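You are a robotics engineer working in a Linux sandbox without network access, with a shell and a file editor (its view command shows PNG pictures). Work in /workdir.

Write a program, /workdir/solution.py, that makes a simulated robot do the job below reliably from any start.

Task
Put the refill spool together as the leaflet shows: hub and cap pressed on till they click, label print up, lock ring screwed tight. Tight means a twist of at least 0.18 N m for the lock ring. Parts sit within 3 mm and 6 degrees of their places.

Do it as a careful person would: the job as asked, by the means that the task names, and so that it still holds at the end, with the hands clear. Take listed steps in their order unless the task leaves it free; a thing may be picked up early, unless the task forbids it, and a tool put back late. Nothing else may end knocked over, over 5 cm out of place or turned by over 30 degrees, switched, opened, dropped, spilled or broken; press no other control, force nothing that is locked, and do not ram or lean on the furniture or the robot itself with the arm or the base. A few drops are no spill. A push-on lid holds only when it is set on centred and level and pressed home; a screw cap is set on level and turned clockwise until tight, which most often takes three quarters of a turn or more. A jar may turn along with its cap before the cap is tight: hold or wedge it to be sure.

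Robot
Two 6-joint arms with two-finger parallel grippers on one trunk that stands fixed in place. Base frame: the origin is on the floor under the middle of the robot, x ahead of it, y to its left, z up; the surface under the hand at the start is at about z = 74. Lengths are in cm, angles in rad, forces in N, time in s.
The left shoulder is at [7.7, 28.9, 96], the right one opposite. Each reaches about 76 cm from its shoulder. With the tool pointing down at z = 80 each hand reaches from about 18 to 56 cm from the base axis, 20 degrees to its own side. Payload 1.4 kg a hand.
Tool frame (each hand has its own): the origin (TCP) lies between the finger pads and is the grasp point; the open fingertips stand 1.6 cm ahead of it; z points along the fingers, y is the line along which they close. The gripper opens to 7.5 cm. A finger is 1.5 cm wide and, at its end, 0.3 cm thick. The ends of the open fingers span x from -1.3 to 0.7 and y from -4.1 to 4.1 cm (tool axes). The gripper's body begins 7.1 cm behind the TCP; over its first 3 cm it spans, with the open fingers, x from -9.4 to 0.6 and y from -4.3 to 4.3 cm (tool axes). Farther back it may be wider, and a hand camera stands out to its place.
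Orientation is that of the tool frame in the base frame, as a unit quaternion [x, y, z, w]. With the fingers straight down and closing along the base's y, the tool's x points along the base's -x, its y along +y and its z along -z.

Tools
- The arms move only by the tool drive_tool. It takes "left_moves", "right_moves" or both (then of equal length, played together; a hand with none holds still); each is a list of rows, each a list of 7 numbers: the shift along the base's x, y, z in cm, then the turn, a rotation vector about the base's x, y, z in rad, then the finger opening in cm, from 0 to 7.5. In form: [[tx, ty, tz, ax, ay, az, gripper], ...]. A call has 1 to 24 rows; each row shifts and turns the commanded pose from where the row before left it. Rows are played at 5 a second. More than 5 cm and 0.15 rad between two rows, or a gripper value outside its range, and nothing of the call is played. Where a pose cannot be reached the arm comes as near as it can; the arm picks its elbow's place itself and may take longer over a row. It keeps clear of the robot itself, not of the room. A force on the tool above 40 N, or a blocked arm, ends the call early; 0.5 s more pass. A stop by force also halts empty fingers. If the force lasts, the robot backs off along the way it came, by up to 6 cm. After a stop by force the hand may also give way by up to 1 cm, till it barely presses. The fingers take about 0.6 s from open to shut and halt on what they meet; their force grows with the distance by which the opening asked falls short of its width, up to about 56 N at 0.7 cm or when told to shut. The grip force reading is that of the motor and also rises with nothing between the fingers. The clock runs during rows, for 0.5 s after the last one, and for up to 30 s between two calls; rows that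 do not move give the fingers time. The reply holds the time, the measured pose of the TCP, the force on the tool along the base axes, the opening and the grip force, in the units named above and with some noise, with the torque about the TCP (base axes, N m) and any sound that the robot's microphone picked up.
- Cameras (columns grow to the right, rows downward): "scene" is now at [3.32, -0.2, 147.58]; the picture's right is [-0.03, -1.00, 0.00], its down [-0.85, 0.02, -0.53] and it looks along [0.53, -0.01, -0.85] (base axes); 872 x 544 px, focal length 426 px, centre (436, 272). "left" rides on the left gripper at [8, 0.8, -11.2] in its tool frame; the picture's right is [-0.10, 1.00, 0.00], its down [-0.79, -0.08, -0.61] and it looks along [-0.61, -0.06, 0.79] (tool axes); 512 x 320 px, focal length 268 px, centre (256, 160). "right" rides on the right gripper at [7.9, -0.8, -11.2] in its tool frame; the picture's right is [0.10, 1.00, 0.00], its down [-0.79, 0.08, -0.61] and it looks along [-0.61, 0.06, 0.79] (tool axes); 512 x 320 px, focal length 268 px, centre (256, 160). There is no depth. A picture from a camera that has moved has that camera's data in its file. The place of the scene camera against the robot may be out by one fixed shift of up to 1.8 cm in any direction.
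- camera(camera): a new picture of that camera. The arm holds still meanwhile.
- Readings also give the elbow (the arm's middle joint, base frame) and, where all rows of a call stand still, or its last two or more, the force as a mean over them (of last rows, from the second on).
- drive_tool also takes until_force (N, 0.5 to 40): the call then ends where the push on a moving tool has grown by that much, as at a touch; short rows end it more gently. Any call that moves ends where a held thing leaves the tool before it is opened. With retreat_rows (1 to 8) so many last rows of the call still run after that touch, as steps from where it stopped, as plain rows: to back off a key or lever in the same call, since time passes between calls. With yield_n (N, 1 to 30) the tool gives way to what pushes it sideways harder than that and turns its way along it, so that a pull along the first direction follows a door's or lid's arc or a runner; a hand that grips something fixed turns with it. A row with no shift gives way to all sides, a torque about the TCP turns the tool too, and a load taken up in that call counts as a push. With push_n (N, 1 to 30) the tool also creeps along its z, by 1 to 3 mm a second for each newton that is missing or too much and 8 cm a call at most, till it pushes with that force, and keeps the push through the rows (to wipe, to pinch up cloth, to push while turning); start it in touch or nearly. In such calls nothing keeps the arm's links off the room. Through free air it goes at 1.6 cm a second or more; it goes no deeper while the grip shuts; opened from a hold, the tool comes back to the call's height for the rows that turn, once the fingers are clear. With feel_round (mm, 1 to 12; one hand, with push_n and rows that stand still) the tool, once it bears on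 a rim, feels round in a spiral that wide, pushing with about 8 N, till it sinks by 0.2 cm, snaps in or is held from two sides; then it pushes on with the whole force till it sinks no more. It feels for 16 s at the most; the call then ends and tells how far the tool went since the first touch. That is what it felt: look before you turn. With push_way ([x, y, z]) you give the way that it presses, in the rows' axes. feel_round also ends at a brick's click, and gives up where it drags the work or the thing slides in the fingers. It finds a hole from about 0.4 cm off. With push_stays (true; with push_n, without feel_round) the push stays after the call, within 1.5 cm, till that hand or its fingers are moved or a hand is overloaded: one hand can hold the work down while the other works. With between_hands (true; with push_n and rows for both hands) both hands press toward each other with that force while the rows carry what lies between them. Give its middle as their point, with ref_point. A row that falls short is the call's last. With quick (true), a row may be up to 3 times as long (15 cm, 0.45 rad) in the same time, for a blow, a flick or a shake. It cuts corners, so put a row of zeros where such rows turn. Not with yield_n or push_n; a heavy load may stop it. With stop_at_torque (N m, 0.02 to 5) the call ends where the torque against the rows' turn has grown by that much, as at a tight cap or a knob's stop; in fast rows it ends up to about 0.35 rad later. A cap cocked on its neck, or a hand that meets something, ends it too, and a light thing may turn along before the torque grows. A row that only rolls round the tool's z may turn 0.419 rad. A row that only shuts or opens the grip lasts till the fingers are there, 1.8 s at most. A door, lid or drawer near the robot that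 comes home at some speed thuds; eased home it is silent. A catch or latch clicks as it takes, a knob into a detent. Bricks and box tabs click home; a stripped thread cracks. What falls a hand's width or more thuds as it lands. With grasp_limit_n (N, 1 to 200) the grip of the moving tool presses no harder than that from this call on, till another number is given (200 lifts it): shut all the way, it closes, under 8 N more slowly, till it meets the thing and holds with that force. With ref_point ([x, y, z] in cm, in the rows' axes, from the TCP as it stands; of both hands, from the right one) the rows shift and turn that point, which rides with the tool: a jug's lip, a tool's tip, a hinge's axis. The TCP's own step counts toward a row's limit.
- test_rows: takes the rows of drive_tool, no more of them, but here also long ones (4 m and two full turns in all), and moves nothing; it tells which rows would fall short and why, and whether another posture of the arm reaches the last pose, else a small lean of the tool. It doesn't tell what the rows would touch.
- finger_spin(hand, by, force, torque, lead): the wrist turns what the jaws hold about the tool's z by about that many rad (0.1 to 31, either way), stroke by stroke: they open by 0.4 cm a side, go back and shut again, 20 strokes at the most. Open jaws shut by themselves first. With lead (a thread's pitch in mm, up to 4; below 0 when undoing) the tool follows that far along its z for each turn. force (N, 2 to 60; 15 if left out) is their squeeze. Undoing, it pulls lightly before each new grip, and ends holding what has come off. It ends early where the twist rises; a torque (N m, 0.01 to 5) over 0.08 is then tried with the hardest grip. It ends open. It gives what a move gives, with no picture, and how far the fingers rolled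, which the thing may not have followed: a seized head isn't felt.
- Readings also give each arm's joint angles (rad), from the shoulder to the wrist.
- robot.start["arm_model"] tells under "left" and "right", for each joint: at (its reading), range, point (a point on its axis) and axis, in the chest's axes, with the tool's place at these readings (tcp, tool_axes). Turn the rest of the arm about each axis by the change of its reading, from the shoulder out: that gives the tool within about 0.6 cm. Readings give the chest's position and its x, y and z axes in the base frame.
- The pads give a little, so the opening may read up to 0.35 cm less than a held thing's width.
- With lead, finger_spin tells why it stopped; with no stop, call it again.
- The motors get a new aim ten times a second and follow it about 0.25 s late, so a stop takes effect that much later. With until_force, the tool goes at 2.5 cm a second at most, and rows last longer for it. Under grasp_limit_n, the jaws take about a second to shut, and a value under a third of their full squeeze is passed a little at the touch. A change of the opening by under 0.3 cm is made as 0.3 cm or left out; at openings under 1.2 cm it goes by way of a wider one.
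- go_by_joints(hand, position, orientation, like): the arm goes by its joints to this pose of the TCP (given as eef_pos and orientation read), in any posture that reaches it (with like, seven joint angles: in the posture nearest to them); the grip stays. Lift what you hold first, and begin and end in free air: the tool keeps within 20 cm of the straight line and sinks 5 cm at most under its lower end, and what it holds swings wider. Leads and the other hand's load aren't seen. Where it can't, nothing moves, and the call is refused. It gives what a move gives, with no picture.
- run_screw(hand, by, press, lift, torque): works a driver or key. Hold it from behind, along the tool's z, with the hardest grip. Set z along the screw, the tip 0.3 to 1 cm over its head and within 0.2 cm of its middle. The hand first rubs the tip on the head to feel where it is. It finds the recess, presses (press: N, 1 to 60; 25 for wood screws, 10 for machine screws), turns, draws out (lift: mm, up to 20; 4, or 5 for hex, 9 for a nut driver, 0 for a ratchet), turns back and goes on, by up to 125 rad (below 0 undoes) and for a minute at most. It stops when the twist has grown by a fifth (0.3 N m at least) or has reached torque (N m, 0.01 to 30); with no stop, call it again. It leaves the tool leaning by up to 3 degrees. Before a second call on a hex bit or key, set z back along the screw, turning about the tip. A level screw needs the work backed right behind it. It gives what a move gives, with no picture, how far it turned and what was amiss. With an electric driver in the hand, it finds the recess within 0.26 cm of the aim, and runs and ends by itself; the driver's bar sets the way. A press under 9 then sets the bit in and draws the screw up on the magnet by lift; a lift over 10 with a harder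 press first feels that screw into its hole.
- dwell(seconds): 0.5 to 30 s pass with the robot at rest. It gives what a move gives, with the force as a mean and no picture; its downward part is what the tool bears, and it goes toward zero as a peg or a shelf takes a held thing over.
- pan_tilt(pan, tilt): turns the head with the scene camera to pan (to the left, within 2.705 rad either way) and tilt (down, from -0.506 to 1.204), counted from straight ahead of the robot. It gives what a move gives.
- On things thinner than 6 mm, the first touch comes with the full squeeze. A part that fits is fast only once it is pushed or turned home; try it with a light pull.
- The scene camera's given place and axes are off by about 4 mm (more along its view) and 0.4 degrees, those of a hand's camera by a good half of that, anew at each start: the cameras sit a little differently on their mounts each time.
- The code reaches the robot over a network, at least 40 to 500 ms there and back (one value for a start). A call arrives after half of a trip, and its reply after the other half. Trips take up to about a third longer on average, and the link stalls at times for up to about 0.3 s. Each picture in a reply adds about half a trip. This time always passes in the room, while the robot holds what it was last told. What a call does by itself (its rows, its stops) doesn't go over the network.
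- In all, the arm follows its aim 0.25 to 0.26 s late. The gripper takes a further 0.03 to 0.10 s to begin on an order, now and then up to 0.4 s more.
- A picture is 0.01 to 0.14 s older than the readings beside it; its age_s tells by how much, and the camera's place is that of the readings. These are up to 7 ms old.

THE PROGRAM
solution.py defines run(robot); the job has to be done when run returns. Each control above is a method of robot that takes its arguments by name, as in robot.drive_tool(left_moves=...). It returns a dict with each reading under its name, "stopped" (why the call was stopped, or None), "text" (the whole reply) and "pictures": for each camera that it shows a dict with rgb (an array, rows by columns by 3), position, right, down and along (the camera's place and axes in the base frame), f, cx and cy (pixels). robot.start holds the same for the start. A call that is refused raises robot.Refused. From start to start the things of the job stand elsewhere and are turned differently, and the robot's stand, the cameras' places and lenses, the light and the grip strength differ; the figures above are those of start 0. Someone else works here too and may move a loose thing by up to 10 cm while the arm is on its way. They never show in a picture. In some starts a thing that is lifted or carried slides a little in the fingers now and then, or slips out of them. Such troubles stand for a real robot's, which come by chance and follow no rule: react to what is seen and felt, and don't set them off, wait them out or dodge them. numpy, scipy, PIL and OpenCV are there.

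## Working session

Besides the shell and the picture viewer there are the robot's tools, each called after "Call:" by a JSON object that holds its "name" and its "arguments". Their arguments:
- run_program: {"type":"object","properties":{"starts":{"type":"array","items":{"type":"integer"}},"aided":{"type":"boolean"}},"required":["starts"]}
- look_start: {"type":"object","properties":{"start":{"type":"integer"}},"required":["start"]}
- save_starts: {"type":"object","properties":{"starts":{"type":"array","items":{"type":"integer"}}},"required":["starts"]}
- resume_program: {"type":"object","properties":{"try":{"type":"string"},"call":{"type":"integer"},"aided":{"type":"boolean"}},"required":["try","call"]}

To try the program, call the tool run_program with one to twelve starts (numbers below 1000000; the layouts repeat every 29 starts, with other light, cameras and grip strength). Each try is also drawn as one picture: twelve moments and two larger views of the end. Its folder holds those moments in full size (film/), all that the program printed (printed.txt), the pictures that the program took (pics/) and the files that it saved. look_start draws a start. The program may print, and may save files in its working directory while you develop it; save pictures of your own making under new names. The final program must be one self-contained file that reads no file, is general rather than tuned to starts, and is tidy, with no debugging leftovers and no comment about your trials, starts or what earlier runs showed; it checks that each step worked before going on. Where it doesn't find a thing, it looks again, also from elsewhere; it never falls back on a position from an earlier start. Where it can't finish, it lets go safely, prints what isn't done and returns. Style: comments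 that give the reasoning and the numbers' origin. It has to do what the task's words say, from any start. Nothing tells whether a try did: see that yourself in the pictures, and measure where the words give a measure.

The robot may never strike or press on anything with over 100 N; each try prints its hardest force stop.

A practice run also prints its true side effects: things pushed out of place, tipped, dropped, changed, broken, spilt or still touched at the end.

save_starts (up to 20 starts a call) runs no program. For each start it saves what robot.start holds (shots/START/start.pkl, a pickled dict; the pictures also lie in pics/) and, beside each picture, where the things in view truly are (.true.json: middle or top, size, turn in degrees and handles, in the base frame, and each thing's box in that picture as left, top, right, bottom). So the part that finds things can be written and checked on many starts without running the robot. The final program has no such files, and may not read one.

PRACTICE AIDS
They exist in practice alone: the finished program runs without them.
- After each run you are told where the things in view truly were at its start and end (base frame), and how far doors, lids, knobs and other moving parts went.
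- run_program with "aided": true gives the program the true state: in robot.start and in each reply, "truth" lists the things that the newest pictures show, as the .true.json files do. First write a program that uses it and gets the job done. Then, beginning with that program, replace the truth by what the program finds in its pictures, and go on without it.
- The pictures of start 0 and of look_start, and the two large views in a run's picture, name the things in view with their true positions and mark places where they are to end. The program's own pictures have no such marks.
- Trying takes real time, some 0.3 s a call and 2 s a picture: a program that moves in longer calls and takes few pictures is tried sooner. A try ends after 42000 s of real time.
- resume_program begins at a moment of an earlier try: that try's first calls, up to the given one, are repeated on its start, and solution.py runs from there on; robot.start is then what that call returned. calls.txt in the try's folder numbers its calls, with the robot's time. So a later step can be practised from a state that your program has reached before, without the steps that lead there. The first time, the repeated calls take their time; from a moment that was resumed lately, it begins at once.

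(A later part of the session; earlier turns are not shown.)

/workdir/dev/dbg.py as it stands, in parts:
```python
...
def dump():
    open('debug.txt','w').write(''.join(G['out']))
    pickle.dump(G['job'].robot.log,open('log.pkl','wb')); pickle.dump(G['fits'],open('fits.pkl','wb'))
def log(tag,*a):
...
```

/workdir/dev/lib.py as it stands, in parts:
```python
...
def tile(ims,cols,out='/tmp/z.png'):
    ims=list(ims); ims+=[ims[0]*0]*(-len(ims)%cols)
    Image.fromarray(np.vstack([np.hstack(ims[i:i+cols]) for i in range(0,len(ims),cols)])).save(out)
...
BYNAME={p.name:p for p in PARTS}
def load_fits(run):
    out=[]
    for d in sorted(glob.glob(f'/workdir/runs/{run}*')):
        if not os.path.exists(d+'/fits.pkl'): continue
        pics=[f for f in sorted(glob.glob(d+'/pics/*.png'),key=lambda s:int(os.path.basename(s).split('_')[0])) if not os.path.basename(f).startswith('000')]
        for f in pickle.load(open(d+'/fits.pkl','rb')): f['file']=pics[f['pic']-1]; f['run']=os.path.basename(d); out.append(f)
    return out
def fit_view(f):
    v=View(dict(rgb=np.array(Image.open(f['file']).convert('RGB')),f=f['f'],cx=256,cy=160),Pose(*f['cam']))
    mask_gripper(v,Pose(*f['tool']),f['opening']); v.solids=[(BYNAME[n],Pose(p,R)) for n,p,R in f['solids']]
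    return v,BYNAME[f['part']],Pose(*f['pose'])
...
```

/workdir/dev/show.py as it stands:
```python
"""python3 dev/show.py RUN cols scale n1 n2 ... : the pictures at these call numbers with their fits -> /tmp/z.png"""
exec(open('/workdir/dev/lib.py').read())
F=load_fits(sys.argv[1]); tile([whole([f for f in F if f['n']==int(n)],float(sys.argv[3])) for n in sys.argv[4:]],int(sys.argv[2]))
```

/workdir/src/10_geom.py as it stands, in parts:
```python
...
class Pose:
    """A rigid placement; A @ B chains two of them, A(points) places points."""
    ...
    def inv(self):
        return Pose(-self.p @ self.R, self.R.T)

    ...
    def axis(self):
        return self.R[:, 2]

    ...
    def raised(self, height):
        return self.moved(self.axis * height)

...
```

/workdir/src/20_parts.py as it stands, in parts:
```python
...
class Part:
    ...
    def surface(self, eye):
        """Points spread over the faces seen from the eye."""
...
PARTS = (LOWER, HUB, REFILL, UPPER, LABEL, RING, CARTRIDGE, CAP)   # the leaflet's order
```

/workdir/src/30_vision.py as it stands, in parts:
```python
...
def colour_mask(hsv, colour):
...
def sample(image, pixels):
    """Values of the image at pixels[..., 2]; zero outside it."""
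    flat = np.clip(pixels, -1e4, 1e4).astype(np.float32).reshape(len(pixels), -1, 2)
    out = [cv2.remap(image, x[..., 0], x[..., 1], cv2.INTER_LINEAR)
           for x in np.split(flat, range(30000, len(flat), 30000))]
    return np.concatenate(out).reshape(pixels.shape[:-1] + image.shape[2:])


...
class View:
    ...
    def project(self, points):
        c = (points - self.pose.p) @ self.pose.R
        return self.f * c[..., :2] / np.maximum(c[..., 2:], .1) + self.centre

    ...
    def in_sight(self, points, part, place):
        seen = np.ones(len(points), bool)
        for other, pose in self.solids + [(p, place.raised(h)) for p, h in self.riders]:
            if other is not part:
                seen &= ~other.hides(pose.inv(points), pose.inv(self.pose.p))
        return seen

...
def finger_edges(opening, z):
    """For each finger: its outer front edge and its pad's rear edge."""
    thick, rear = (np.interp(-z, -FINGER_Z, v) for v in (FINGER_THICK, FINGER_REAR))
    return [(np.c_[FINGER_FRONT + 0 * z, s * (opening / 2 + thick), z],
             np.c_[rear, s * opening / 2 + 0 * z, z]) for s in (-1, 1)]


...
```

```bash
cd /workdir; grep -n "" runs/042_start66/debug.txt | sed -n '/STEP desicc/,$p' | cut -c1-210
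```

```text
202:565 r STEP desicc true [60.  24.3 74.4] t0
203:571 l spot desicc true [60.  24.3 74.4] t0 s0.92 [59.97 23.56 74.55] lean[-0.02 -0.31]
204:574 l spot desicc true [60.  24.3 74.4] t0 s0.95 [60.06 23.5  74.54] lean[ 0.15 -0.5 ]
205:576 l grasp [-0.12  0.28 -1.  ]
206:579 l state [-0.04  0.03 -0.07] p[59.58 23.58 79.66] F[-3.7  0.1 -0.6] Tz -0.02 op 5.08 gf 0.1 
207:581 l shut p[59.78 23.54 79.66] F[ 0.9 -0.6  2.1] Tz 0.04 op 2.83 gf 18.9 
208:583 l load desicc true [60.1 24.4 76.7] t1 s0.94 [60.17 23.43 76.99] lean[0.93 0.86] [-0.09 -0.03  0.05]
209:589 l DROP desicc true [32.4 -1.1 78.3] t55 0.92
210:589 l SETBACK test drop
211:595 l spot upper  true [33.4 -1.4 78.2] t0 s0.82 [33.42 -2.68 77.51] lean[0.18 0.06]
212:595 l survey desicc true [32.4 -1.1 78.3] t55 s0.95 [32.78 -2.47 77.91] lean[-0.01 -0.18]
213:598 r spot upper  true [33.4 -1.4 78.2] t0 s0.92 [33.33 -2.84 77.92] lean[ 0.37 -0.11]
214:598 r neck hub true [33.5 -1.3 74.4] t0 s0.12 [33.24 -2.87 74.11] lean[0. 0.]
215:598 r cover 0.99812824
216:607 r state 2.79 p[33.57 -2.85 83.3 ] F[-2.3 -2.8  6.1] Tz -0.05 op 0.0 gf 18.5 
217:608 r state 0.47 p[33.63 -2.77 80.98] F[ 0.9  0.8 11.3] Tz 0.0 op 0.0 gf 18.6 
218:609 r state 0.29 p[33.61 -2.74 80.8 ] F[ 1.9 -0.1 20.8] Tz 0.01 op 0.0 gf 18.0 
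219:SNAP 613
220:613 r STEP cap true [ 61.4 -32.5  74.4] t4
221:617 r spot cap true [ 61.4 -32.5  74.4] t4 s0.92 [ 61.58 -34.87  74.16] lean[-3.53  0.77]
222:622 r spot cap true [ 61.4 -32.5  74.4] t4 s0.93 [ 61.72 -35.05  74.23] lean[-3.37  0.62]
223:626 r grasp [-0.02  0.28 -1.  ]
224:629 r state [-0.23 -0.01 -0.23] p[ 61.05 -35.06  76.79] F[-3.   0.2  0.6] Tz 0.0 op 5.97 gf 0.0 
225:631 r shut p[ 61.15 -35.06  76.69] F[-0.2  1.5  1.3] Tz -0.03 op 3.62 gf 47.2 
226:633 r load cap true [ 61.6 -32.6  77.4] t4 s0.82 [ 61.96 -35.04  77.24] lean[-3.42  0.5 ] [ 0.07 -0.01  0.07]
227:634 r SETBACK the right arm was stopped: stopped in row 4 (right hand): the held thing left the tool; the commanded pose is now the measured one
228:643 r spot upper  true [32.6 -0.6 78.2] t0 s0.82 [32.57 -1.88 77.5 ] lean[0.3  0.02]
229:643 r survey cap true [ 66.8 -30.6  74. ] t180 s0.85 [ 65.9  -31.58  74.85] lean[-33.45  16.73]
230:646 r spot cap true [ 66.8 -30.6  74. ] t180 s0.90 [ 67.05 -33.03  75.87] lean[-0.   -1.04]
231:650 r spot cap true [ 66.8 -30.6  74. ] t180 s0.90 [ 66.99 -33.01  75.54] lean[ 0.   -0.64]
232:652 r spot cap true [ 66.8 -30.6  74. ] t180 s0.82 [ 66.94 -33.03  75.92] lean[ 0.22 -0.95]
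233:656 r grasp [-0.01  0.7  -1.  ]
234:660 r state [0.14 0.08 0.12] p[ 66.5  -32.96  75.63] F[-4.5  0.   1.1] Tz 0.04 op 6.0 gf 0.0 
235:662 r shut p[ 66.51 -33.05  75.5 ] F[-2.9 -0.9  2.6] Tz 0.05 op 3.7 gf 50.7 
236:665 r load cap true [ 66.6 -30.8  76.1] t179 s0.85 [ 66.82 -32.97  78.06] lean[ 0.01 -0.93] [0.12 0.01 0.08]
237:665 r aside -2.45 False
238:669 r load cap true [ 32.1 -23.5  76.1] t103 s0.86 [ 32.51 -24.65  78.21] lean[-34.81 -43.87] [0.06 0.   0.02]
239:683 r spot cap true [ 35.5 -20.2  74. ] t0 s0.77 [ 35.34 -22.15  73.26] lean[-2.21  1.09]
240:687 r spot cap true [ 35.5 -20.2  74. ] t0 s0.94 [ 35.54 -22.39  73.43] lean[-0.14  0.37]
241:690 r spot cap true [ 35.5 -20.2  74. ] t0 s0.94 [ 35.64 -22.29  73.36] lean[0.05 0.29]
242:692 r grasp [ 0.09  0.   -1.  ]
243:694 r state [ 0.06 -0.04 -0.01] p[ 35.7  -22.33  76.05] F[-2.7 -1.   0.9] Tz 0.03 op 6.0 gf 0.0 
244:696 r shut p[ 35.73 -22.24  75.93] F[ 0.4 -0.4 -0.2] Tz 0.02 op 3.6 gf 47.0 
245:698 r load cap true [ 35.7 -20.2  76.5] t0 s0.84 [ 35.74 -22.24  75.96] lean[0.46 0.83] [ 0.07 -0.02  0.02]
246:702 r load cap true [33.  -0.6 83. ] t1 s0.75 [32.73 -1.89 82.69] lean[-0.42  1.39] [ 0.01 -0.01  0.08]
247:702 r spot upper  true [32.6 -0.6 78.2] t0 s0.92 [32.26 -1.79 77.89] lean[ 0.37 -0.16]
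248:702 r neck hub true [32.6 -0.5 74.4] t0 s0.16 [32.38 -1.87 74.09] lean[ 0.01 -0.  ]
249:705 HEARD pop
250:706 HEARD snap
251:708 r load cap true [33.2 -0.4 82.6] t5 s0.81 [32.64 -1.54 82.11] lean[4.67 1.8 ] [ 0.15  0.06 -0.13]
252:708 r spot upper  true [32.6 -0.6 78.2] t0 s0.90 [31.97 -1.61 77.54] lean[ 0.6  -0.12]
253:708 r neck hub true [32.6 -0.5 74.4] t0 s0.08 [31.95 -1.62 73.73] lean[ 0. -0.]
254:714 r load cap true [33.4 -0.3 82.7] t1 s0.86 [32.58 -1.38 82.1 ] lean[0.54 0.97] [ 0.06  0.01 -0.04]
255:714 r spot upper  true [32.5 -0.5 78.2] t0 s0.91 [31.65 -1.59 77.57] lean[ 1.02 -0.05]
256:714 r neck hub true [32.6 -0.5 74.4] t0 s0.03 [31.73 -1.65 73.77] lean[ 0.01 -0.  ]
257:719 r aim cap believed [0.03 0.42 3.17] true [1.1 0.4 3.1] err 1.07 lean [-0.19 -0.88] t1
258:719 r state 2.97 p[31.63 -1.19 84.43] F[ 6.7 -0.8 22.8] Tz 0.02 op 3.62 gf 48.0 
259:732 r load cap true [31.8 -0.2 80.3] t4 s0.88 [31.63 -1.65 80.33] lean[2.9  3.15] [ 0.06  0.   -0.04]
260:732 r spot upper  true [25.8 -2.5 78.2] t0 s0.87 [25.66 -3.85 78.  ] lean[0.22 0.06]
261:732 r neck hub true [25.8 -2.5 74.4] t0 s0.21 [25.72 -3.81 74.2 ] lean[ 0. -0.]
262:734 r aim cap believed [-0.04 -0.06  1.22] true [ 0.7 -0.1  1. ] err 0.74 lean [-0.1   0.27] t2
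263:737 r state 0.62 p[25.68 -3.82 82.5 ] F[-0.5 -0.4  4.6] Tz 0.01 op 3.62 gf 47.9 
264:743 r load cap true [25.8 -2.7 80.6] t3 s0.74 [25.57 -3.98 80.62] lean[1.54 2.48] [ 0.05 -0.02 -0.09]
265:743 r spot upper  true [25.1 -2.8 78.2] t0 s0.84 [24.92 -3.92 78.  ] lean[ 0.23 -0.32]
266:743 r neck hub true [25.2 -2.7 74.4] t0 s0.86 [24.92 -3.94 74.2 ] lean[ 0. -0.]
267:746 r aim cap believed [ 0.23 -0.01  1.32] true [ 0.2 -0.1  1.1] err 0.10 lean [0.08 0.18] t1
268:750 r state 0.32 p[24.98 -3.83 82.15] F[-2.3 -3.   5.2] Tz -0.01 op 3.62 gf 48.3 
269:756 r spot upper  true [25.1 -2.8 78.2] t0 s0.86 [24.9  -4.08 77.86] lean[ 0.49 -0.23]
270:756 r cover 1.0
271:759 r spot upper  true [25.1 -2.8 78.2] t0 s0.86 [24.9 -4.1 77.9] lean[ 0.45 -0.24]
272:769 r press p[24.93 -4.06 82.3 ] F[-1.1 -0.9 10.1] Tz -0.03 op 0.0 gf 35.7 
273:770 HEARD snap
274:770 r press p[24.9  -4.01 82.1 ] F[-0.4  0.3 17.7] Tz 0.0 op 0.0 gf 35.6 heard: snap
275:SNAP 773
```

```bash
cd /workdir && grep -n "" runs/042_start75/debug.txt | sed -n '/STEP desicc/,$p' | cut -c1-190; grep "survey desicc" runs/042_start75/debug.txt | head -1
```

```text
239:692 l STEP desicc true [56.9 26.5 74.4] t0
240:696 l spot desicc true [56.9 26.5 74.4] t0 s0.83 [56.24 25.42 74.52] lean[0.18 0.06]
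241:700 l spot desicc true [62.4 24.8 74.4] t0 s0.05 [63.93 22.25 77.84] lean[-34.36  45.28]
242:700 l SETBACK the desiccant cartridge is not in sight
243:707 l spot upper  true [33.2  7.  78.2] t0 s0.84 [33.14  6.11 77.67] lean[ 0.58 -0.1 ]
244:707 l survey desicc true [62.4 24.8 74.4] t0 s0.87 [62.13 23.9  74.19] lean[-0.05 -0.12]
245:710 l spot desicc true [62.4 24.8 74.4] t0 s0.43 [62.14 23.62 74.72] lean[ 0.51 -0.46]
246:710 l SETBACK the desiccant cartridge is not in sight
247:717 l spot upper  true [33.2  7.  78.2] t0 s0.84 [33.21  6.13 77.51] lean[ 0.39 -0.13]
248:717 l survey desicc true [62.4 24.8 74.4] t0 s0.87 [62.09 23.89 74.22] lean[-0.02 -0.18]
249:720 l hunt desicc true [62.4 24.8 74.4] t0 s0.00 [24.82  4.68 92.  ] lean[0. 0.]
250:723 l hunt desicc true [62.4 24.8 74.4] t0 s0.00 [34.76 -7.85 92.  ] lean[0. 0.]
251:726 l hunt desicc true [62.4 24.8 74.4] t0 s0.00 [35.16 19.8  92.  ] lean[0. 0.]
252:729 l hunt desicc true [62.4 24.8 74.4] t0 s0.88 [62.53 24.21 74.26] lean[ 0.05 -0.14]
253:732 l spot desicc true [62.4 24.8 74.4] t0 s0.51 [62.09 23.96 74.68] lean[-0.08 -0.45]
254:735 l spot desicc true [62.4 24.8 74.4] t0 s0.35 [62.09 23.73 74.61] lean[-0.11 -0.34]
255:735 l SETBACK the desiccant cartridge is not in sight
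256:743 l spot upper  true [33.2  7.  78.2] t0 s0.84 [33.21  6.13 77.5 ] lean[ 0.36 -0.16]
257:743 l survey desicc true [62.4 24.8 74.4] t0 s0.87 [62.1  23.88 74.22] lean[-0.05 -0.07]
258:746 l spot desicc true [62.4 24.8 74.4] t0 s0.60 [62.06 23.66 74.83] lean[-1.1  -0.24]
259:751 l spot desicc true [62.4 24.8 74.4] t0 s0.60 [62.19 23.53 74.67] lean[-0.06 -0.21]
260:757 l grasp [-0.09  0.42 -1.  ]
261:760 l state [-0.12  0.07 -0.44] p[61.42 23.66 79.42] F[ 0.8 -0.1  0.4] Tz 0.02 op 4.95 gf 0.1 
262:762 l shut p[61.58 23.51 79.46] F[-1.4  0.4  0.6] Tz -0.04 op 2.84 gf 17.2 
263:764 l load desicc true [62.2 24.8 75.7] t1 s0.60 [61.98 23.46 75.98] lean[ 0.65 -0.06] [ 0.4  -0.02  0.81]
264:769 l DROP desicc true [45.5 19.1 73.8] t90 0.94
265:769 l SETBACK test drop
266:775 l spot upper  true [33.2  7.  78.2] t0 s0.83 [33.2   6.13 77.52] lean[ 0.31 -0.13]
267:775 l survey desicc true [45.5 19.1 73.8] t90 s0.84 [47.5  18.06 75.66] lean[-57.19   1.03]
268:778 l spot desicc true [45.5 19.1 73.8] t90 s0.72 [47.79 18.19 75.35] lean[-57.25  -0.29]
269:781 l spot desicc true [45.5 19.1 73.8] t90 s0.29 [47.65 18.13 75.44] lean[-57.27  -0.58]
270:781 l SETBACK the desiccant cartridge is not in sight
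271:788 l spot upper  true [33.2  7.  78.2] t0 s0.83 [33.21  6.13 77.5 ] lean[ 0.31 -0.11]
272:788 l survey desicc true [45.5 19.1 73.8] t90 s0.83 [46.25 17.6  77.4 ] lean[-56.94  -0.72]
273:791 l spot desicc true [45.5 19.1 73.8] t90 s0.57 [44.35 18.25 73.82] lean[-0.06  0.28]
274:795 l spot desicc true [45.5 19.1 73.8] t90 s0.86 [47.44 18.51 76.72] lean[-56.76  -2.36]
275:800 l spot desicc true [45.5 19.1 73.8] t90 s0.60 [47.55 18.22 75.6 ] lean[-57.26  -0.66]
276:804 l spot desicc true [45.5 19.1 73.8] t90 s0.30 [47.66 18.13 75.49] lean[-57.29  -0.28]
277:804 l SETBACK the desiccant cartridge is not in sight
278:811 l spot upper  true [33.2  7.  78.2] t0 s0.83 [33.21  6.13 77.51] lean[ 0.34 -0.16]
279:811 l survey desicc true [45.5 19.1 73.8] t90 s0.83 [46.18 17.57 77.47] lean[-56.85  -0.74]
280:814 l spot desicc true [45.5 19.1 73.8] t90 s0.81 [47.63 18.25 75.62] lean[-57.27  -0.45]
281:818 l spot desicc true [45.5 19.1 73.8] t90 s0.29 [47.65 18.34 75.44] lean[-57.28  -0.56]
282:818 l SETBACK the desiccant cartridge is not in sight
283:825 l spot upper  true [33.2  7.  78.2] t0 s0.83 [33.2   6.13 77.52] lean[ 0.35 -0.14]
284:825 l survey desicc true [45.5 19.1 73.8] t90 s0.84 [47.54 18.08 75.62] lean[-57.14   1.12]
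285:828 l spot desicc true [45.5 19.1 73.8] t90 s0.20 [42.93 18.13 76.33] lean[-19.35  -1.82]
286:828 l SETBACK the desiccant cartridge is not in sight
  5 l survey desicc true [56.9 26.5 74.4] t0 s0.89 [56.64 25.63 74.21] lean[ 0.18 -0.27]
```

```bash
cd /workdir && python3 dev/show.py 042_start75 3 1 700 710 735 751 781 828 && cp /tmp/z.png /tmp/z1.png && python3 dev/show.py 042_start66 3 1 598 702 708 714 732 743 && cp /tmp/z.png /tmp/z2.png; python3 - <<'EOF'
import pickle,numpy as np
L=pickle.load(open('/workdir/runs/042_start66/log.pkl','rb')); last=None
for n,(name,k,r) in enumerate(L):
    for t in r.get('truth') or []:
        if t['name']=='desiccant cartridge' and n>588:
            c=np.array(t['centre'])
            if last is None or np.linalg.norm(c-last)>.3: print(n+1,name,c,t['tilt'],r['right_eef_pos'],r['right_wrist_force']); last=c
EOF
```

```text
590 drive_tool [32.4 -1.1 81.4] 55 [25.31, -47.56, 98.96] [0.2, 0.6, 0.2]
608 drive_tool [32.  -0.7 81.5] 23 [33.59, -0.31, 81.81] [0.9, 0.8, 11.3]
700 drive_tool [31.6 -0.1 81.4] 55 [32.75, 0.66, 86.19] [-1.7, -1.5, 0.2]
716 drive_tool [30.7  0.1 81.3] 61 [31.56, 1.35, 85.35] [7.8, -1.9, 23.8]
720 drive_tool [24.8 -2.1 81.3] 59 [26.81, -0.75, 85.07] [2.2, 0.5, 7.3]
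722 drive_tool [24.3 -2.6 81.5] 73 [25.74, -1.96, 85.58] [-0.1, -1.4, 0.9]
723 drive_tool [24.8 -2.2 81.3] 59 [30.81, 0.92, 84.88] [0.1, 1.3, 0.0]
733 drive_tool [18.6 -3.  81.1] 170 [25.91, -1.14, 83.87] [2.2, 2.0, -0.1]
734 drive_tool [17.7 -2.8 81. ] 172 [25.51, -1.45, 83.73] [2.0, 2.9, -0.7]
```

View /tmp/z1.png

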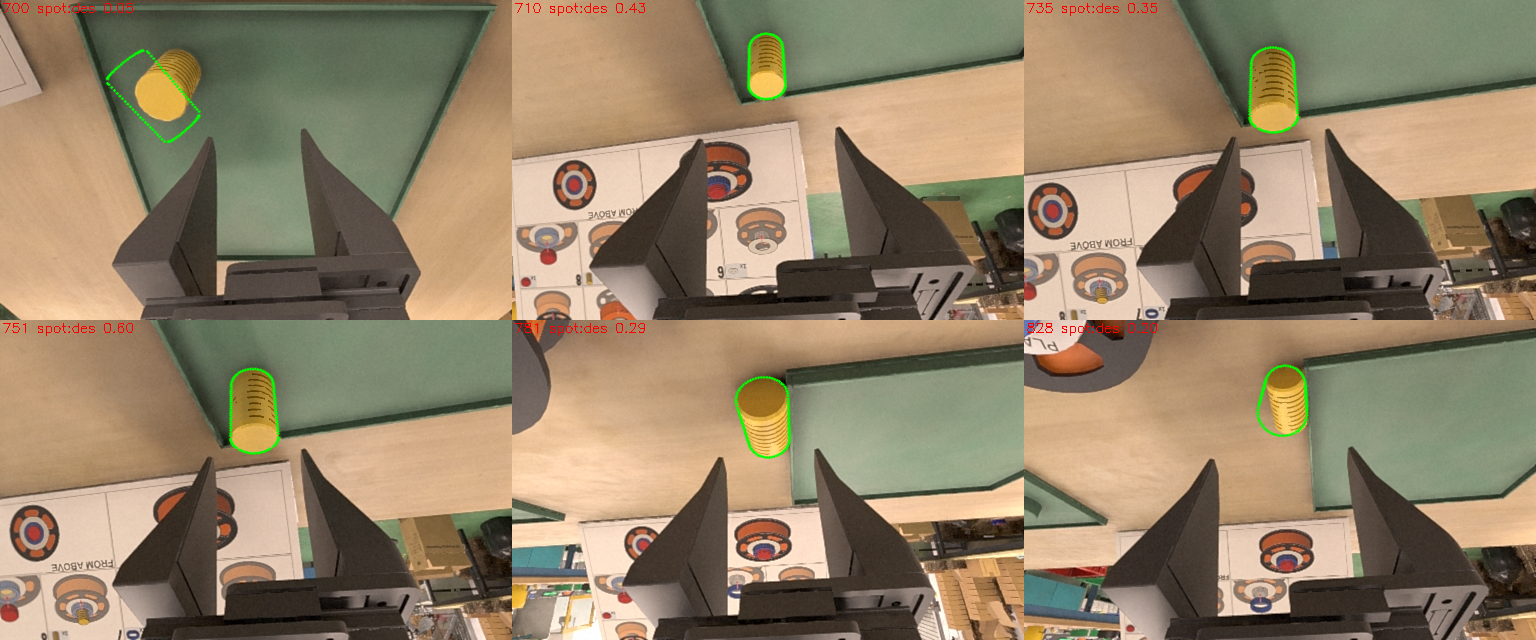

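View /tmp/z2.png

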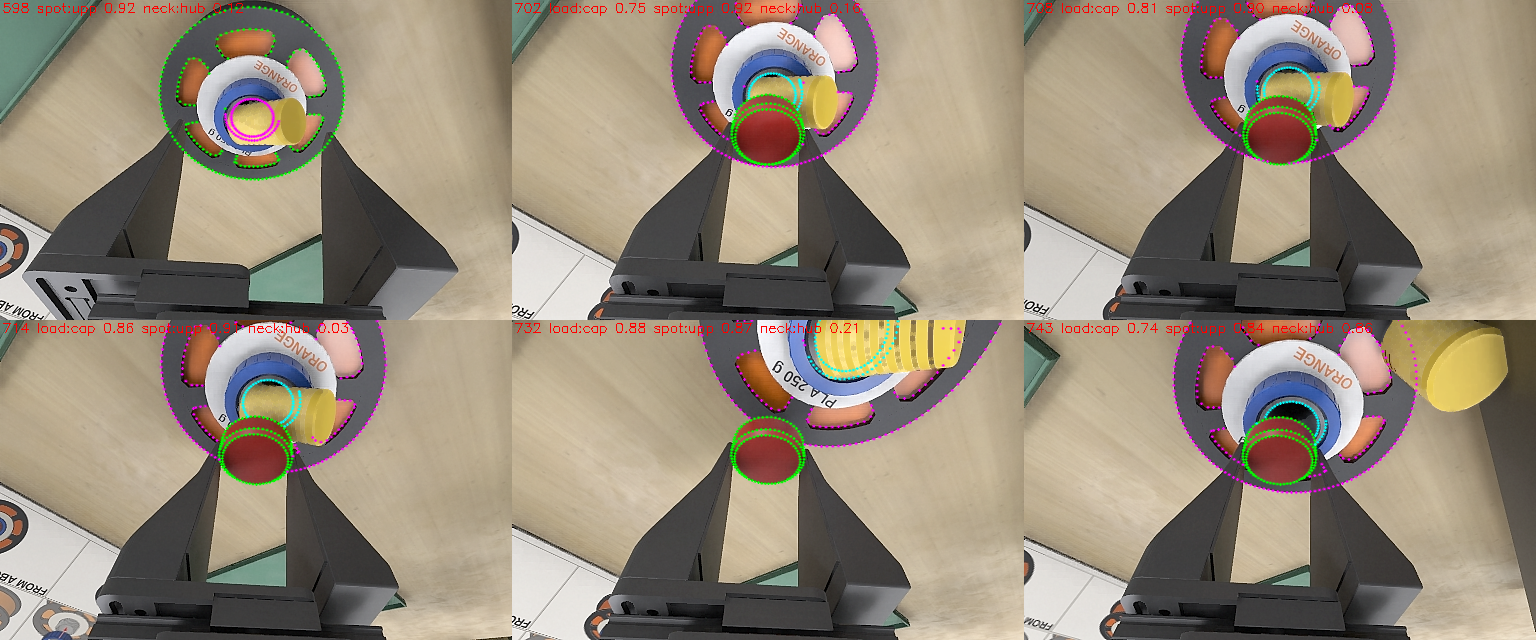

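```bash
cd /workdir && cat > dev/casts.py <<'EOF'
"""colours of the parts and of the fingers in the hand pictures, per run and camera"""
exec(open('/workdir/dev/lib.py').read())
out=[]
for r in ('030','034','037','038','041','042'):
    seenk={}
    for f in load_fits(r):
        if f['tag'] not in('spot','load') or 'scene' in f['file'] or f['part'] not in f['truth']: continue
        part=BYNAME[f['part']]; t=f['truth'][f['part']]; pose=Pose(*f['pose'])
        if np.linalg.norm((pose.raised(part.height/2).p-t['centre'])[:2])>3.5 or abs(np.degrees(np.arccos(pose.axis[2]))-t['tilt'])>8 or f['score']<.25: continue
        cam=f['file'].split('_')[-1][:-4]; key=(f['run'],cam,f['part']); seenk[key]=seenk.get(key,0)+1
        if seenk[key]>4: continue
        v,part,pose=fit_view(f); raw=np.array(Image.open(f['file']).convert('RGB')).astype(np.float32); raw=cv2.GaussianBlur(raw,(0,0),.7)
        face=pose(part.surface(pose.inv(v.pose.p))); face=face[v.in_sight(face,part,pose)]
        px=v.project(face); px=px[sample(v.free,px[None])[0]>.99]
        if len(px)<5: continue
        tool=Pose(*f['tool']); z=np.arange(-4.5,0,.25)
        pts=np.concatenate([a*.5+b*.5 for a,b in [(fr,np.c_[fr[:,0],re[:,1:]]) for fr,re in finger_edges(f['opening'],z)]])
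        fing=np.median(sample(raw,v.project(tool(pts))[None])[0],0)
        body=np.median(raw[285:315,180:330].reshape(-1,3),0)
        out.append(dict(run=f['run'],cam=cam,part=f['part'],n=f['n'],tag=f['tag'],rgb=sample(raw,px[None])[0],fing=fing,body=body,score=f['score'],file=f['file']))
pickle.dump(out,open('/tmp/casts.pkl','wb')); print(len(out))
EOF
time python3 dev/casts.py
cat > dev/casts2.py <<'EOF'
exec(open('/workdir/dev/lib.py').read())
O=pickle.load(open('/tmp/casts.pkl','rb'))
def hsv(rgb): return cv2.cvtColor(np.float32(rgb)[None],cv2.COLOR_RGB2HSV)
for p in PARTS:
    R=[o for o in O if o['part']==p.name]
    sh=np.array([colour_mask(hsv(o['rgb']),p.colour).mean() for o in R]); H=np.array([np.median((hsv(o['rgb'])[0]+[30,0,0])%[360,9,999]-[30,0,0],0) for o in R])
    print(p.name,len(R),'share',np.percentile(sh,[0,1,5,50]).round(2),'hue',np.percentile(H[:,0],[0,1,5,50,95,99,100]).round(),'sat',np.percentile(H[:,1],[0,1,50,99,100]).round(2))
    for k in np.argsort(sh)[:5]: o=R[k]; print('    ',o['run'],o['cam'],o['n'],sh[k].round(2),H[k].round(2),o['fing'].round(),o['body'].round(),round(o['score'],2))
EOF
python3 dev/casts2.py
```

```text
2439
lower flange 296 share [0.8  0.87 0.97 1.  ] hue [  1.   3.  13.  93. 242. 276. 287.] sat [0.01 0.01 0.05 0.22 0.23]
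     037_start1 left 41 0.8 [28.7   0.22 53.11] [83. 72. 61.] [87. 76. 63.] 0.88
     037_start1 left 25 0.81 [29.19  0.21 77.83] [89. 77. 63.] [86. 75. 62.] 0.9
     037_start1 left 46 0.85 [29.14  0.23 54.57] [68. 60. 50.] [71. 62. 51.] 0.85
     042_start75 left 45 0.87 [18.62  0.23 42.46] [57. 48. 42.] [61. 51. 44.] 0.86
     042_start75 left 32 0.87 [19.54  0.22 46.17] [61. 50. 43.] [63. 53. 45.] 0.84
hub 271 share [0.65 0.74 0.81 1.  ] hue [ 14.  15.  21. 155. 211. 219. 233.] sat [0.02 0.02 0.07 0.18 0.2 ]
     037_start1 left 82 0.65 [ 31.96   0.19 114.51] [62. 53. 43.] [59. 51. 42.] 0.86
     042_start75 left 85 0.66 [19.34  0.2  95.  ] [58. 48. 41.] [57. 48. 41.] 0.88
     037_start16 left 85 0.68 [32.67  0.12 89.62] [40. 35. 29.] [36. 33. 28.] 0.72
     038_start36 left 81 0.76 [34.25  0.08 84.37] [42. 39. 34.] [36. 34. 31.] 0.83
     034_start27 left 81 0.78 [ 26.23   0.1  144.27] [66. 58. 52.] [66. 59. 54.] 0.84
refill 325 share [0.44 0.46 0.53 0.72] hue [20. 21. 22. 26. 29. 31. 33.] sat [0.44 0.47 0.64 0.78 0.81]
     034_start23 left 123 0.44 [ 28.87   0.56 146.96] [42. 46. 44.] [39. 44. 44.] 0.88
     042_start66 left 124 0.44 [ 26.78   0.53 179.93] [43. 39. 36.] [36. 36. 34.] 0.9
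     041_start68 left 414 0.45 [ 26.39   0.51 191.56] [52. 45. 41.] [47. 46. 44.] 0.87
     034_start23 left 142 0.46 [ 26.28   0.53 177.24] [53. 53. 51.] [44. 47. 47.] 0.88
     041_start61 left 156 0.47 [ 25.68   0.55 182.43] [51. 49. 49.] [44. 45. 45.] 0.91
upper flange 493 share [0.64 0.7  0.75 1.  ] hue [ -5.   2.  12. 155. 246. 280. 292.] sat [0.01 0.01 0.05 0.21 0.23]
     030_start16 left 517 0.64 [30.05  0.17 67.4 ] [33. 28. 23.] [33. 30. 25.] 0.88
     041_start64 left 561 0.64 [213.17   0.09  65.08] [35. 35. 33.] [33. 32. 31.] 0.85
     042_start70 left 524 0.67 [131.19   0.05  55.18] [54. 51. 43.] [50. 47. 40.] 0.85
     037_start15 left 386 0.67 [66.66  0.06 50.62] [32. 31. 26.] [43. 42. 38.] 0.8
     030_start11 left 392 0.67 [16.12  0.06 94.13] [55. 50. 46.] [46. 43. 39.] 0.85
label ring 276 share [0.75 0.8  0.86 1.  ] hue [  1.  12.  24.  58. 217. 294. 301.] sat [0.   0.   0.03 0.15 0.19]
     037_start12 right 262 0.75 [101.13   0.01 230.96] [49. 48. 48.] [45. 45. 45.] 0.9
     037_start18 right 219 0.76 [ 58.53   0.03 224.92] [49. 47. 45.] [46. 45. 42.] 0.97
     030_start18 right 234 0.76 [ 53.16   0.04 215.  ] [44. 43. 40.] [41. 40. 38.] 0.95
     042_start62 right 250 0.81 [ 83.29   0.02 218.62] [45. 45. 43.] [41. 41. 38.] 0.95
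     038_start36 left 434 0.81 [ 31.23   0.09 194.33] [62. 56. 51.] [65. 59. 54.] 0.97
lock ring 284 share [0.5  0.61 0.78 0.94] hue [218. 219. 220. 223. 227. 229. 230.] sat [0.38 0.39 0.63 0.78 0.8 ]
     041_start65 left 555 0.5 [222.48   0.38  94.35] [124. 112. 106.] [128. 117. 109.] 0.91
     042_start58 left 756 0.57 [223.26   0.38 135.54] [45. 44. 39.] [47. 49. 44.] 0.95
     037_start4 right 319 0.61 [228.05   0.47 102.69] [56. 49. 42.] [54. 48. 42.] 0.94
     042_start75 right 401 0.61 [229.29   0.44 163.51] [50. 42. 34.] [49. 41. 33.] 0.89
     037_start11 right 249 0.62 [228.22   0.38 159.73] [53. 48. 42.] [53. 49. 46.] 0.89
desiccant cartridge 253 share [0.05 0.25 0.5  0.95] hue [38. 40. 42. 46. 53. 59. 60.] sat [0.3  0.42 0.69 0.78 0.79]
     042_start75 left 710 0.05 [ 39.18   0.71 166.62] [41. 32. 25.] [42. 33. 26.] 0.43
     042_start75 left 735 0.05 [ 38.14   0.7  180.29] [36. 30. 23.] [34. 28. 21.] 0.35
     042_start75 left 732 0.14 [ 38.6    0.71 166.49] [39. 32. 25.] [41. 33. 26.] 0.51
     042_start75 left 696 0.35 [ 39.9    0.76 225.86] [74. 62. 55.] [74. 63. 56.] 0.83
     042_start71 left 562 0.43 [ 46.96   0.51 148.7 ] [37. 38. 34.] [38. 39. 35.] 0.81
cap 241 share [0.53 0.66 0.8  0.96] hue [-4. -2.  0.  3.  6.  8.  8.] sat [0.27 0.33 0.68 0.83 0.85]
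     030_start13 right 601 0.53 [ -1.2    0.27 155.55] [32. 34. 29.] [36. 35. 31.] 0.8
     034_start26 right 973 0.59 [  0.37   0.46 172.63] [81. 83. 83.] [74. 77. 79.] 0.94
     034_start26 right 1004 0.61 [  0.01   0.47 186.15] [79. 81. 81.] [71. 74. 76.] 0.9
     030_start10 right 787 0.72 [  1.31   0.61 120.27] [40. 36. 31.] [42. 41. 44.] 0.83
     034_start20 right 634 0.74 [  6.05   0.36 147.23] [44. 39. 33.] [37. 34. 27.] 0.82
real	1m14.862s
user	1m9.645s
sys	0m1.501s
```

Call:
{"name": "save_starts", "arguments": {"starts": [300,301,302,303,304,305,306,307,308,309,310,311,312,313,314,315,316,317,318,319]}}

```text
shots/300: start.pkl, pics/000_scene.true.json, pics/000_right.true.json, pics/000_left.true.json
shots/301: start.pkl, pics/000_scene.true.json, pics/000_right.true.json, pics/000_left.true.json
shots/302: start.pkl, pics/000_scene.true.json, pics/000_right.true.json, pics/000_left.true.json
shots/303: start.pkl, pics/000_scene.true.json, pics/000_right.true.json, pics/000_left.true.json
shots/304: start.pkl, pics/000_scene.true.json, pics/000_right.true.json, pics/000_left.true.json
shots/305: start.pkl, pics/000_scene.true.json, pics/000_right.true.json, pics/000_left.true.json
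shots/306: start.pkl, pics/000_scene.true.json, pics/000_right.true.json, pics/000_left.true.json
shots/307: start.pkl, pics/000_scene.true.json, pics/000_right.true.json, pics/000_left.true.json
shots/308: start.pkl, pics/000_scene.true.json, pics/000_right.true.json, pics/000_left.true.json
shots/309: start.pkl, pics/000_scene.true.json, pics/000_right.true.json, pics/000_left.true.json
shots/310: start.pkl, pics/000_scene.true.json, pics/000_right.true.json, pics/000_left.true.json
shots/311: start.pkl, pics/000_scene.true.json, pics/000_right.true.json, pics/000_left.true.json
shots/312: start.pkl, pics/000_scene.true.json, pics/000_right.true.json, pics/000_left.true.json
shots/313: start.pkl, pics/000_scene.true.json, pics/000_right.true.json, pics/000_left.true.json
shots/314: start.pkl, pics/000_scene.true.json, pics/000_right.true.json, pics/000_left.true.json
shots/315: start.pkl, pics/000_scene.true.json, pics/000_right.true.json, pics/000_left.true.json
shots/316: start.pkl, pics/000_scene.true.json, pics/000_right.true.json, pics/000_left.true.json
shots/317: start.pkl, pics/000_scene.true.json, pics/000_right.true.json, pics/000_left.true.json
shots/318: start.pkl, pics/000_scene.true.json, pics/000_right.true.json, pics/000_left.true.json
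shots/319: start.pkl, pics/000_scene.true.json, pics/000_right.true.json, pics/000_left.true.json
```

```bash
cd /workdir && ls shots | tr '\n' ' '; python3 - <<'EOF'
exec(open('/workdir/dev/lib.py').read())
ims=[]
for r in ('042_start75','041_start62','038_start53','034_start23'):
    row=[]
    for c in('scene','left','right'):
        im=np.array(Image.open(f'runs/{r}/pics/000_{c}.png').convert('RGB')); row.append(cv2.resize(im,(400,250),interpolation=cv2.INTER_AREA))
    ims+=row
tile(ims,3)
EOF
```

```text
0 1 10 11 12 13 14 15 16 17 18 19 2 20 21 22 23 24 25 26 27 28 3 300 301 302 303 304 305 306 307 308 309 310 311 312 313 314 315 316 317 318 319 4 5 6 7 8 9 
```

View /tmp/z.png

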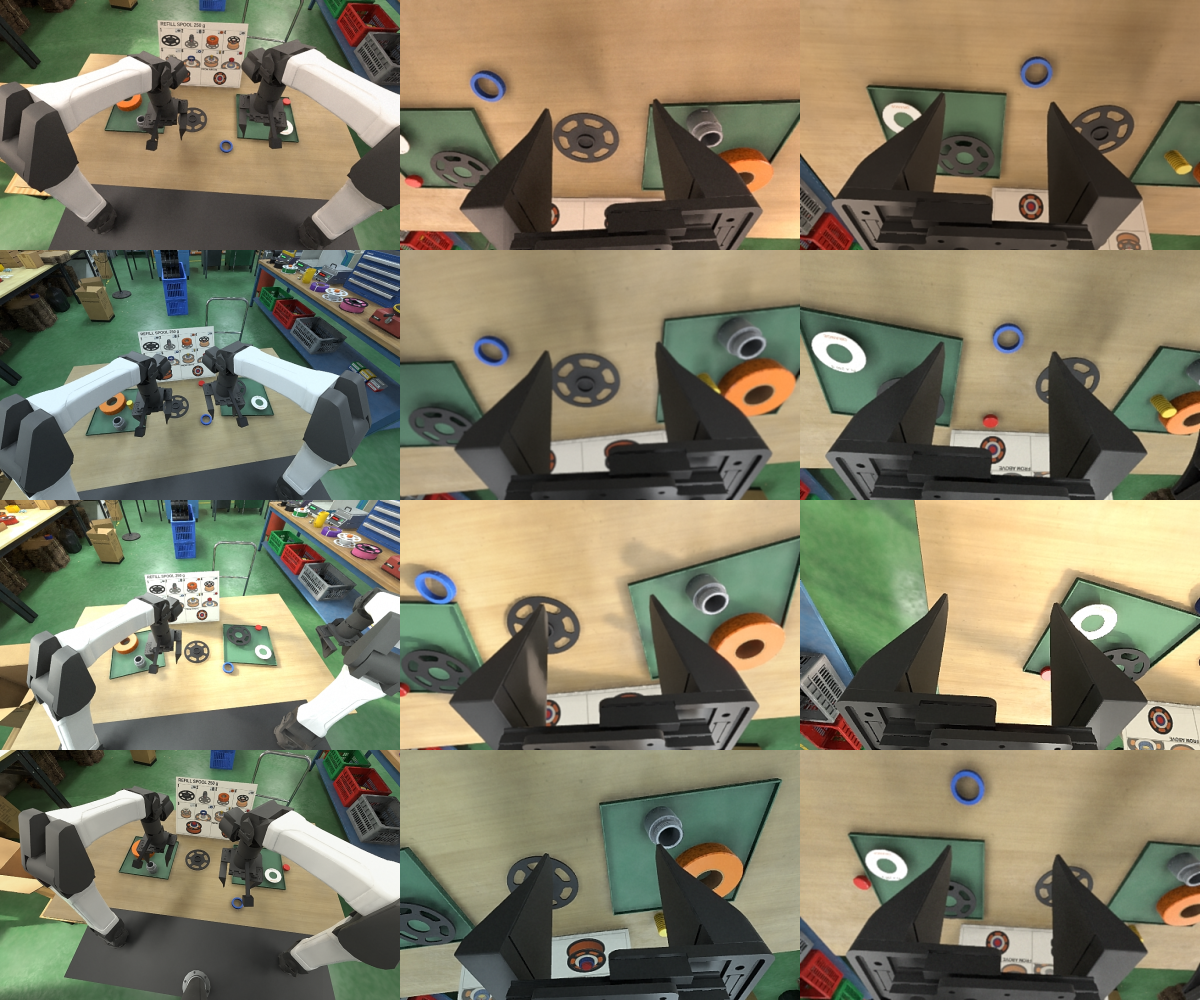

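```bash
cd /workdir && cat > dev/casts3.py <<'EOF'
exec(open('/workdir/dev/lib.py').read())
O=pickle.load(open('/tmp/casts.pkl','rb'))
def hsv(rgb): return cv2.cvtColor(np.float32(rgb)[None],cv2.COLOR_RGB2HSV)
def wood(rgb):
    rgb=rgb[::4,::4].reshape(-1,3).astype(np.float32); h,s,v=hsv(rgb)[0].T
    m=(h>10)&(h<75)&(s>.08)&(s<.62)&(v>90)&(v<250)
    return np.median(rgb[m]/rgb[m][:,1:2],0),m.mean()
W={};B={}
for o in O:
    k=(o['run'],o['cam'])
    if k not in W:
        im=np.array(Image.open(f"runs/{k[0]}/pics/000_{k[1]}.png").convert('RGB')); W[k]=wood(im)[0]; b=np.median(im[285:315,180:330].reshape(-1,3),0); B[k]=b/b[1]
w=np.array(list(W.values())); print('wood',np.percentile(w,[0,5,50,95,100],axis=0).round(3)); b=np.array(list(B.values())); print('body',np.median(b,0))
for name,G in (('none',lambda o:1),('wood',lambda o:np.median(w,0)/W[o['run'],o['cam']]),('wood^.7',lambda o:(np.median(w,0)/W[o['run'],o['cam']])**.7),('body',lambda o:np.median(b,0)/B[o['run'],o['cam']])):
  print(name)
  for p in PARTS:
    R=[o for o in O if o['part']==p.name]
    def bal(o):
        x=hsv(np.where(o['rgb'].min(1,keepdims=True)>235,o['rgb'],o['rgb']*G(o))); x[...,2]=hsv(o['rgb'])[...,2]; return x
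    sh=np.array([colour_mask(bal(o),p.colour).mean() for o in R]); H=np.array([np.median((bal(o)[0]+[30,0,0])%[360,9,999]-[30,0,0],0) for o in R])
    print('  ',p.name[:6],'share',np.percentile(sh,[0,1,5,50]).round(2),'hue',np.percentile(H[:,0],[0,1,5,50,95,99,100]).round() if p.colour not in('dark','grey','white') else '','sat',np.percentile(H[:,1],[0,1,50,99,100]).round(2))
EOF
python3 dev/casts3.py
```

```text
wood [[0.989 1.    0.679]
 [1.072 1.    0.709]
 [1.127 1.    0.765]
 [1.211 1.    0.806]
 [1.285 1.    0.851]]
body [1.   1.   0.95]
none
   lower  share [0.8  0.87 0.97 1.  ] hue  sat [0.01 0.01 0.05 0.22 0.23]
   hub share [0.65 0.74 0.81 1.  ] hue  sat [0.02 0.02 0.07 0.18 0.2 ]
   refill share [0.44 0.46 0.53 0.72] hue [20. 21. 22. 26. 29. 31. 33.] sat [0.44 0.47 0.64 0.78 0.81]
   upper  share [0.64 0.7  0.75 1.  ] hue  sat [0.01 0.01 0.05 0.21 0.23]
   label  share [0.75 0.8  0.86 1.  ] hue  sat [0.   0.   0.03 0.15 0.19]
   lock r share [0.5  0.61 0.78 0.94] hue [218. 219. 220. 223. 227. 229. 230.] sat [0.38 0.39 0.63 0.78 0.8 ]
   desicc share [0.05 0.25 0.5  0.95] hue [38. 40. 42. 46. 53. 59. 60.] sat [0.3  0.42 0.69 0.78 0.79]
   cap share [0.53 0.66 0.8  0.96] hue [-4. -2.  0.  3.  6.  8.  8.] sat [0.27 0.33 0.68 0.83 0.85]
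wood
   lower  share [0.92 0.96 0.98 1.  ] hue  sat [0.01 0.01 0.02 0.1  0.11]
   hub share [0.88 0.9  0.95 1.  ] hue  sat [0.02 0.02 0.05 0.12 0.13]
   refill share [0.45 0.48 0.55 0.7 ] hue [21. 22. 23. 25. 30. 32. 34.] sat [0.43 0.44 0.63 0.78 0.8 ]
   upper  share [0.64 0.7  0.73 1.  ] hue  sat [0.   0.01 0.02 0.11 0.13]
   label  share [0.71 0.75 0.88 1.  ] hue  sat [0.   0.   0.03 0.09 0.11]
   lock r share [0.43 0.64 0.81 0.94] hue [219. 219. 220. 223. 226. 227. 228.] sat [0.33 0.41 0.63 0.77 0.79]
   desicc share [0.4  0.43 0.52 1.  ] hue [43. 43. 44. 46. 54. 64. 71.] sat [0.28 0.45 0.68 0.75 0.77]
   cap share [0.47 0.65 0.77 0.95] hue [-2. -0.  1.  3.  6.  8.  9.] sat [0.24 0.31 0.68 0.82 0.84]
wood^.7
   lower  share [0.92 0.97 0.98 1.  ] hue  sat [0.01 0.01 0.03 0.1  0.12]
   hub share [0.8  0.88 0.92 1.  ] hue  sat [0.02 0.02 0.05 0.09 0.1 ]
   refill share [0.44 0.47 0.54 0.71] hue [21. 22. 23. 25. 30. 32. 33.] sat [0.44 0.45 0.63 0.78 0.8 ]
   upper  share [0.64 0.7  0.78 1.  ] hue  sat [0.01 0.01 0.03 0.09 0.11]
   label  share [0.75 0.76 0.88 1.  ] hue  sat [0.   0.   0.03 0.08 0.09]
   lock r share [0.43 0.64 0.82 0.94] hue [219. 219. 220. 223. 226. 227. 229.] sat [0.35 0.4  0.63 0.78 0.79]
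   desicc share [0.4  0.44 0.52 1.  ] hue [42. 43. 44. 46. 53. 62. 67.] sat [0.28 0.43 0.68 0.76 0.78]
   cap share [0.58 0.65 0.78 0.96] hue [-1. -0.  1.  3.  6.  8.  8.] sat [0.25 0.32 0.68 0.82 0.84]
body
   lower  share [0.92 0.97 0.98 1.  ] hue  sat [0.01 0.02 0.03 0.13 0.15]
   hub share [0.88 0.9  0.95 1.  ] hue  sat [0.02 0.03 0.06 0.15 0.18]
   refill share [0.44 0.47 0.54 0.69] hue [21. 22. 23. 26. 32. 34. 36.] sat [0.4  0.43 0.63 0.78 0.8 ]
   upper  share [0.64 0.7  0.75 1.  ] hue  sat [0.01 0.01 0.04 0.13 0.15]
   label  share [0.71 0.75 0.86 1.  ] hue  sat [0.   0.   0.03 0.11 0.16]
   lock r share [0.43 0.7  0.81 0.94] hue [219. 219. 220. 222. 226. 228. 230.] sat [0.31 0.43 0.63 0.78 0.8 ]
   desicc share [0.38 0.4  0.49 0.96] hue [42. 43. 44. 47. 56. 68. 74.] sat [0.26 0.44 0.67 0.75 0.77]
   cap share [0.47 0.6  0.76 0.95] hue [-1.  0.  1.  3.  6. 10. 11.] sat [0.2  0.29 0.68 0.82 0.86]
```

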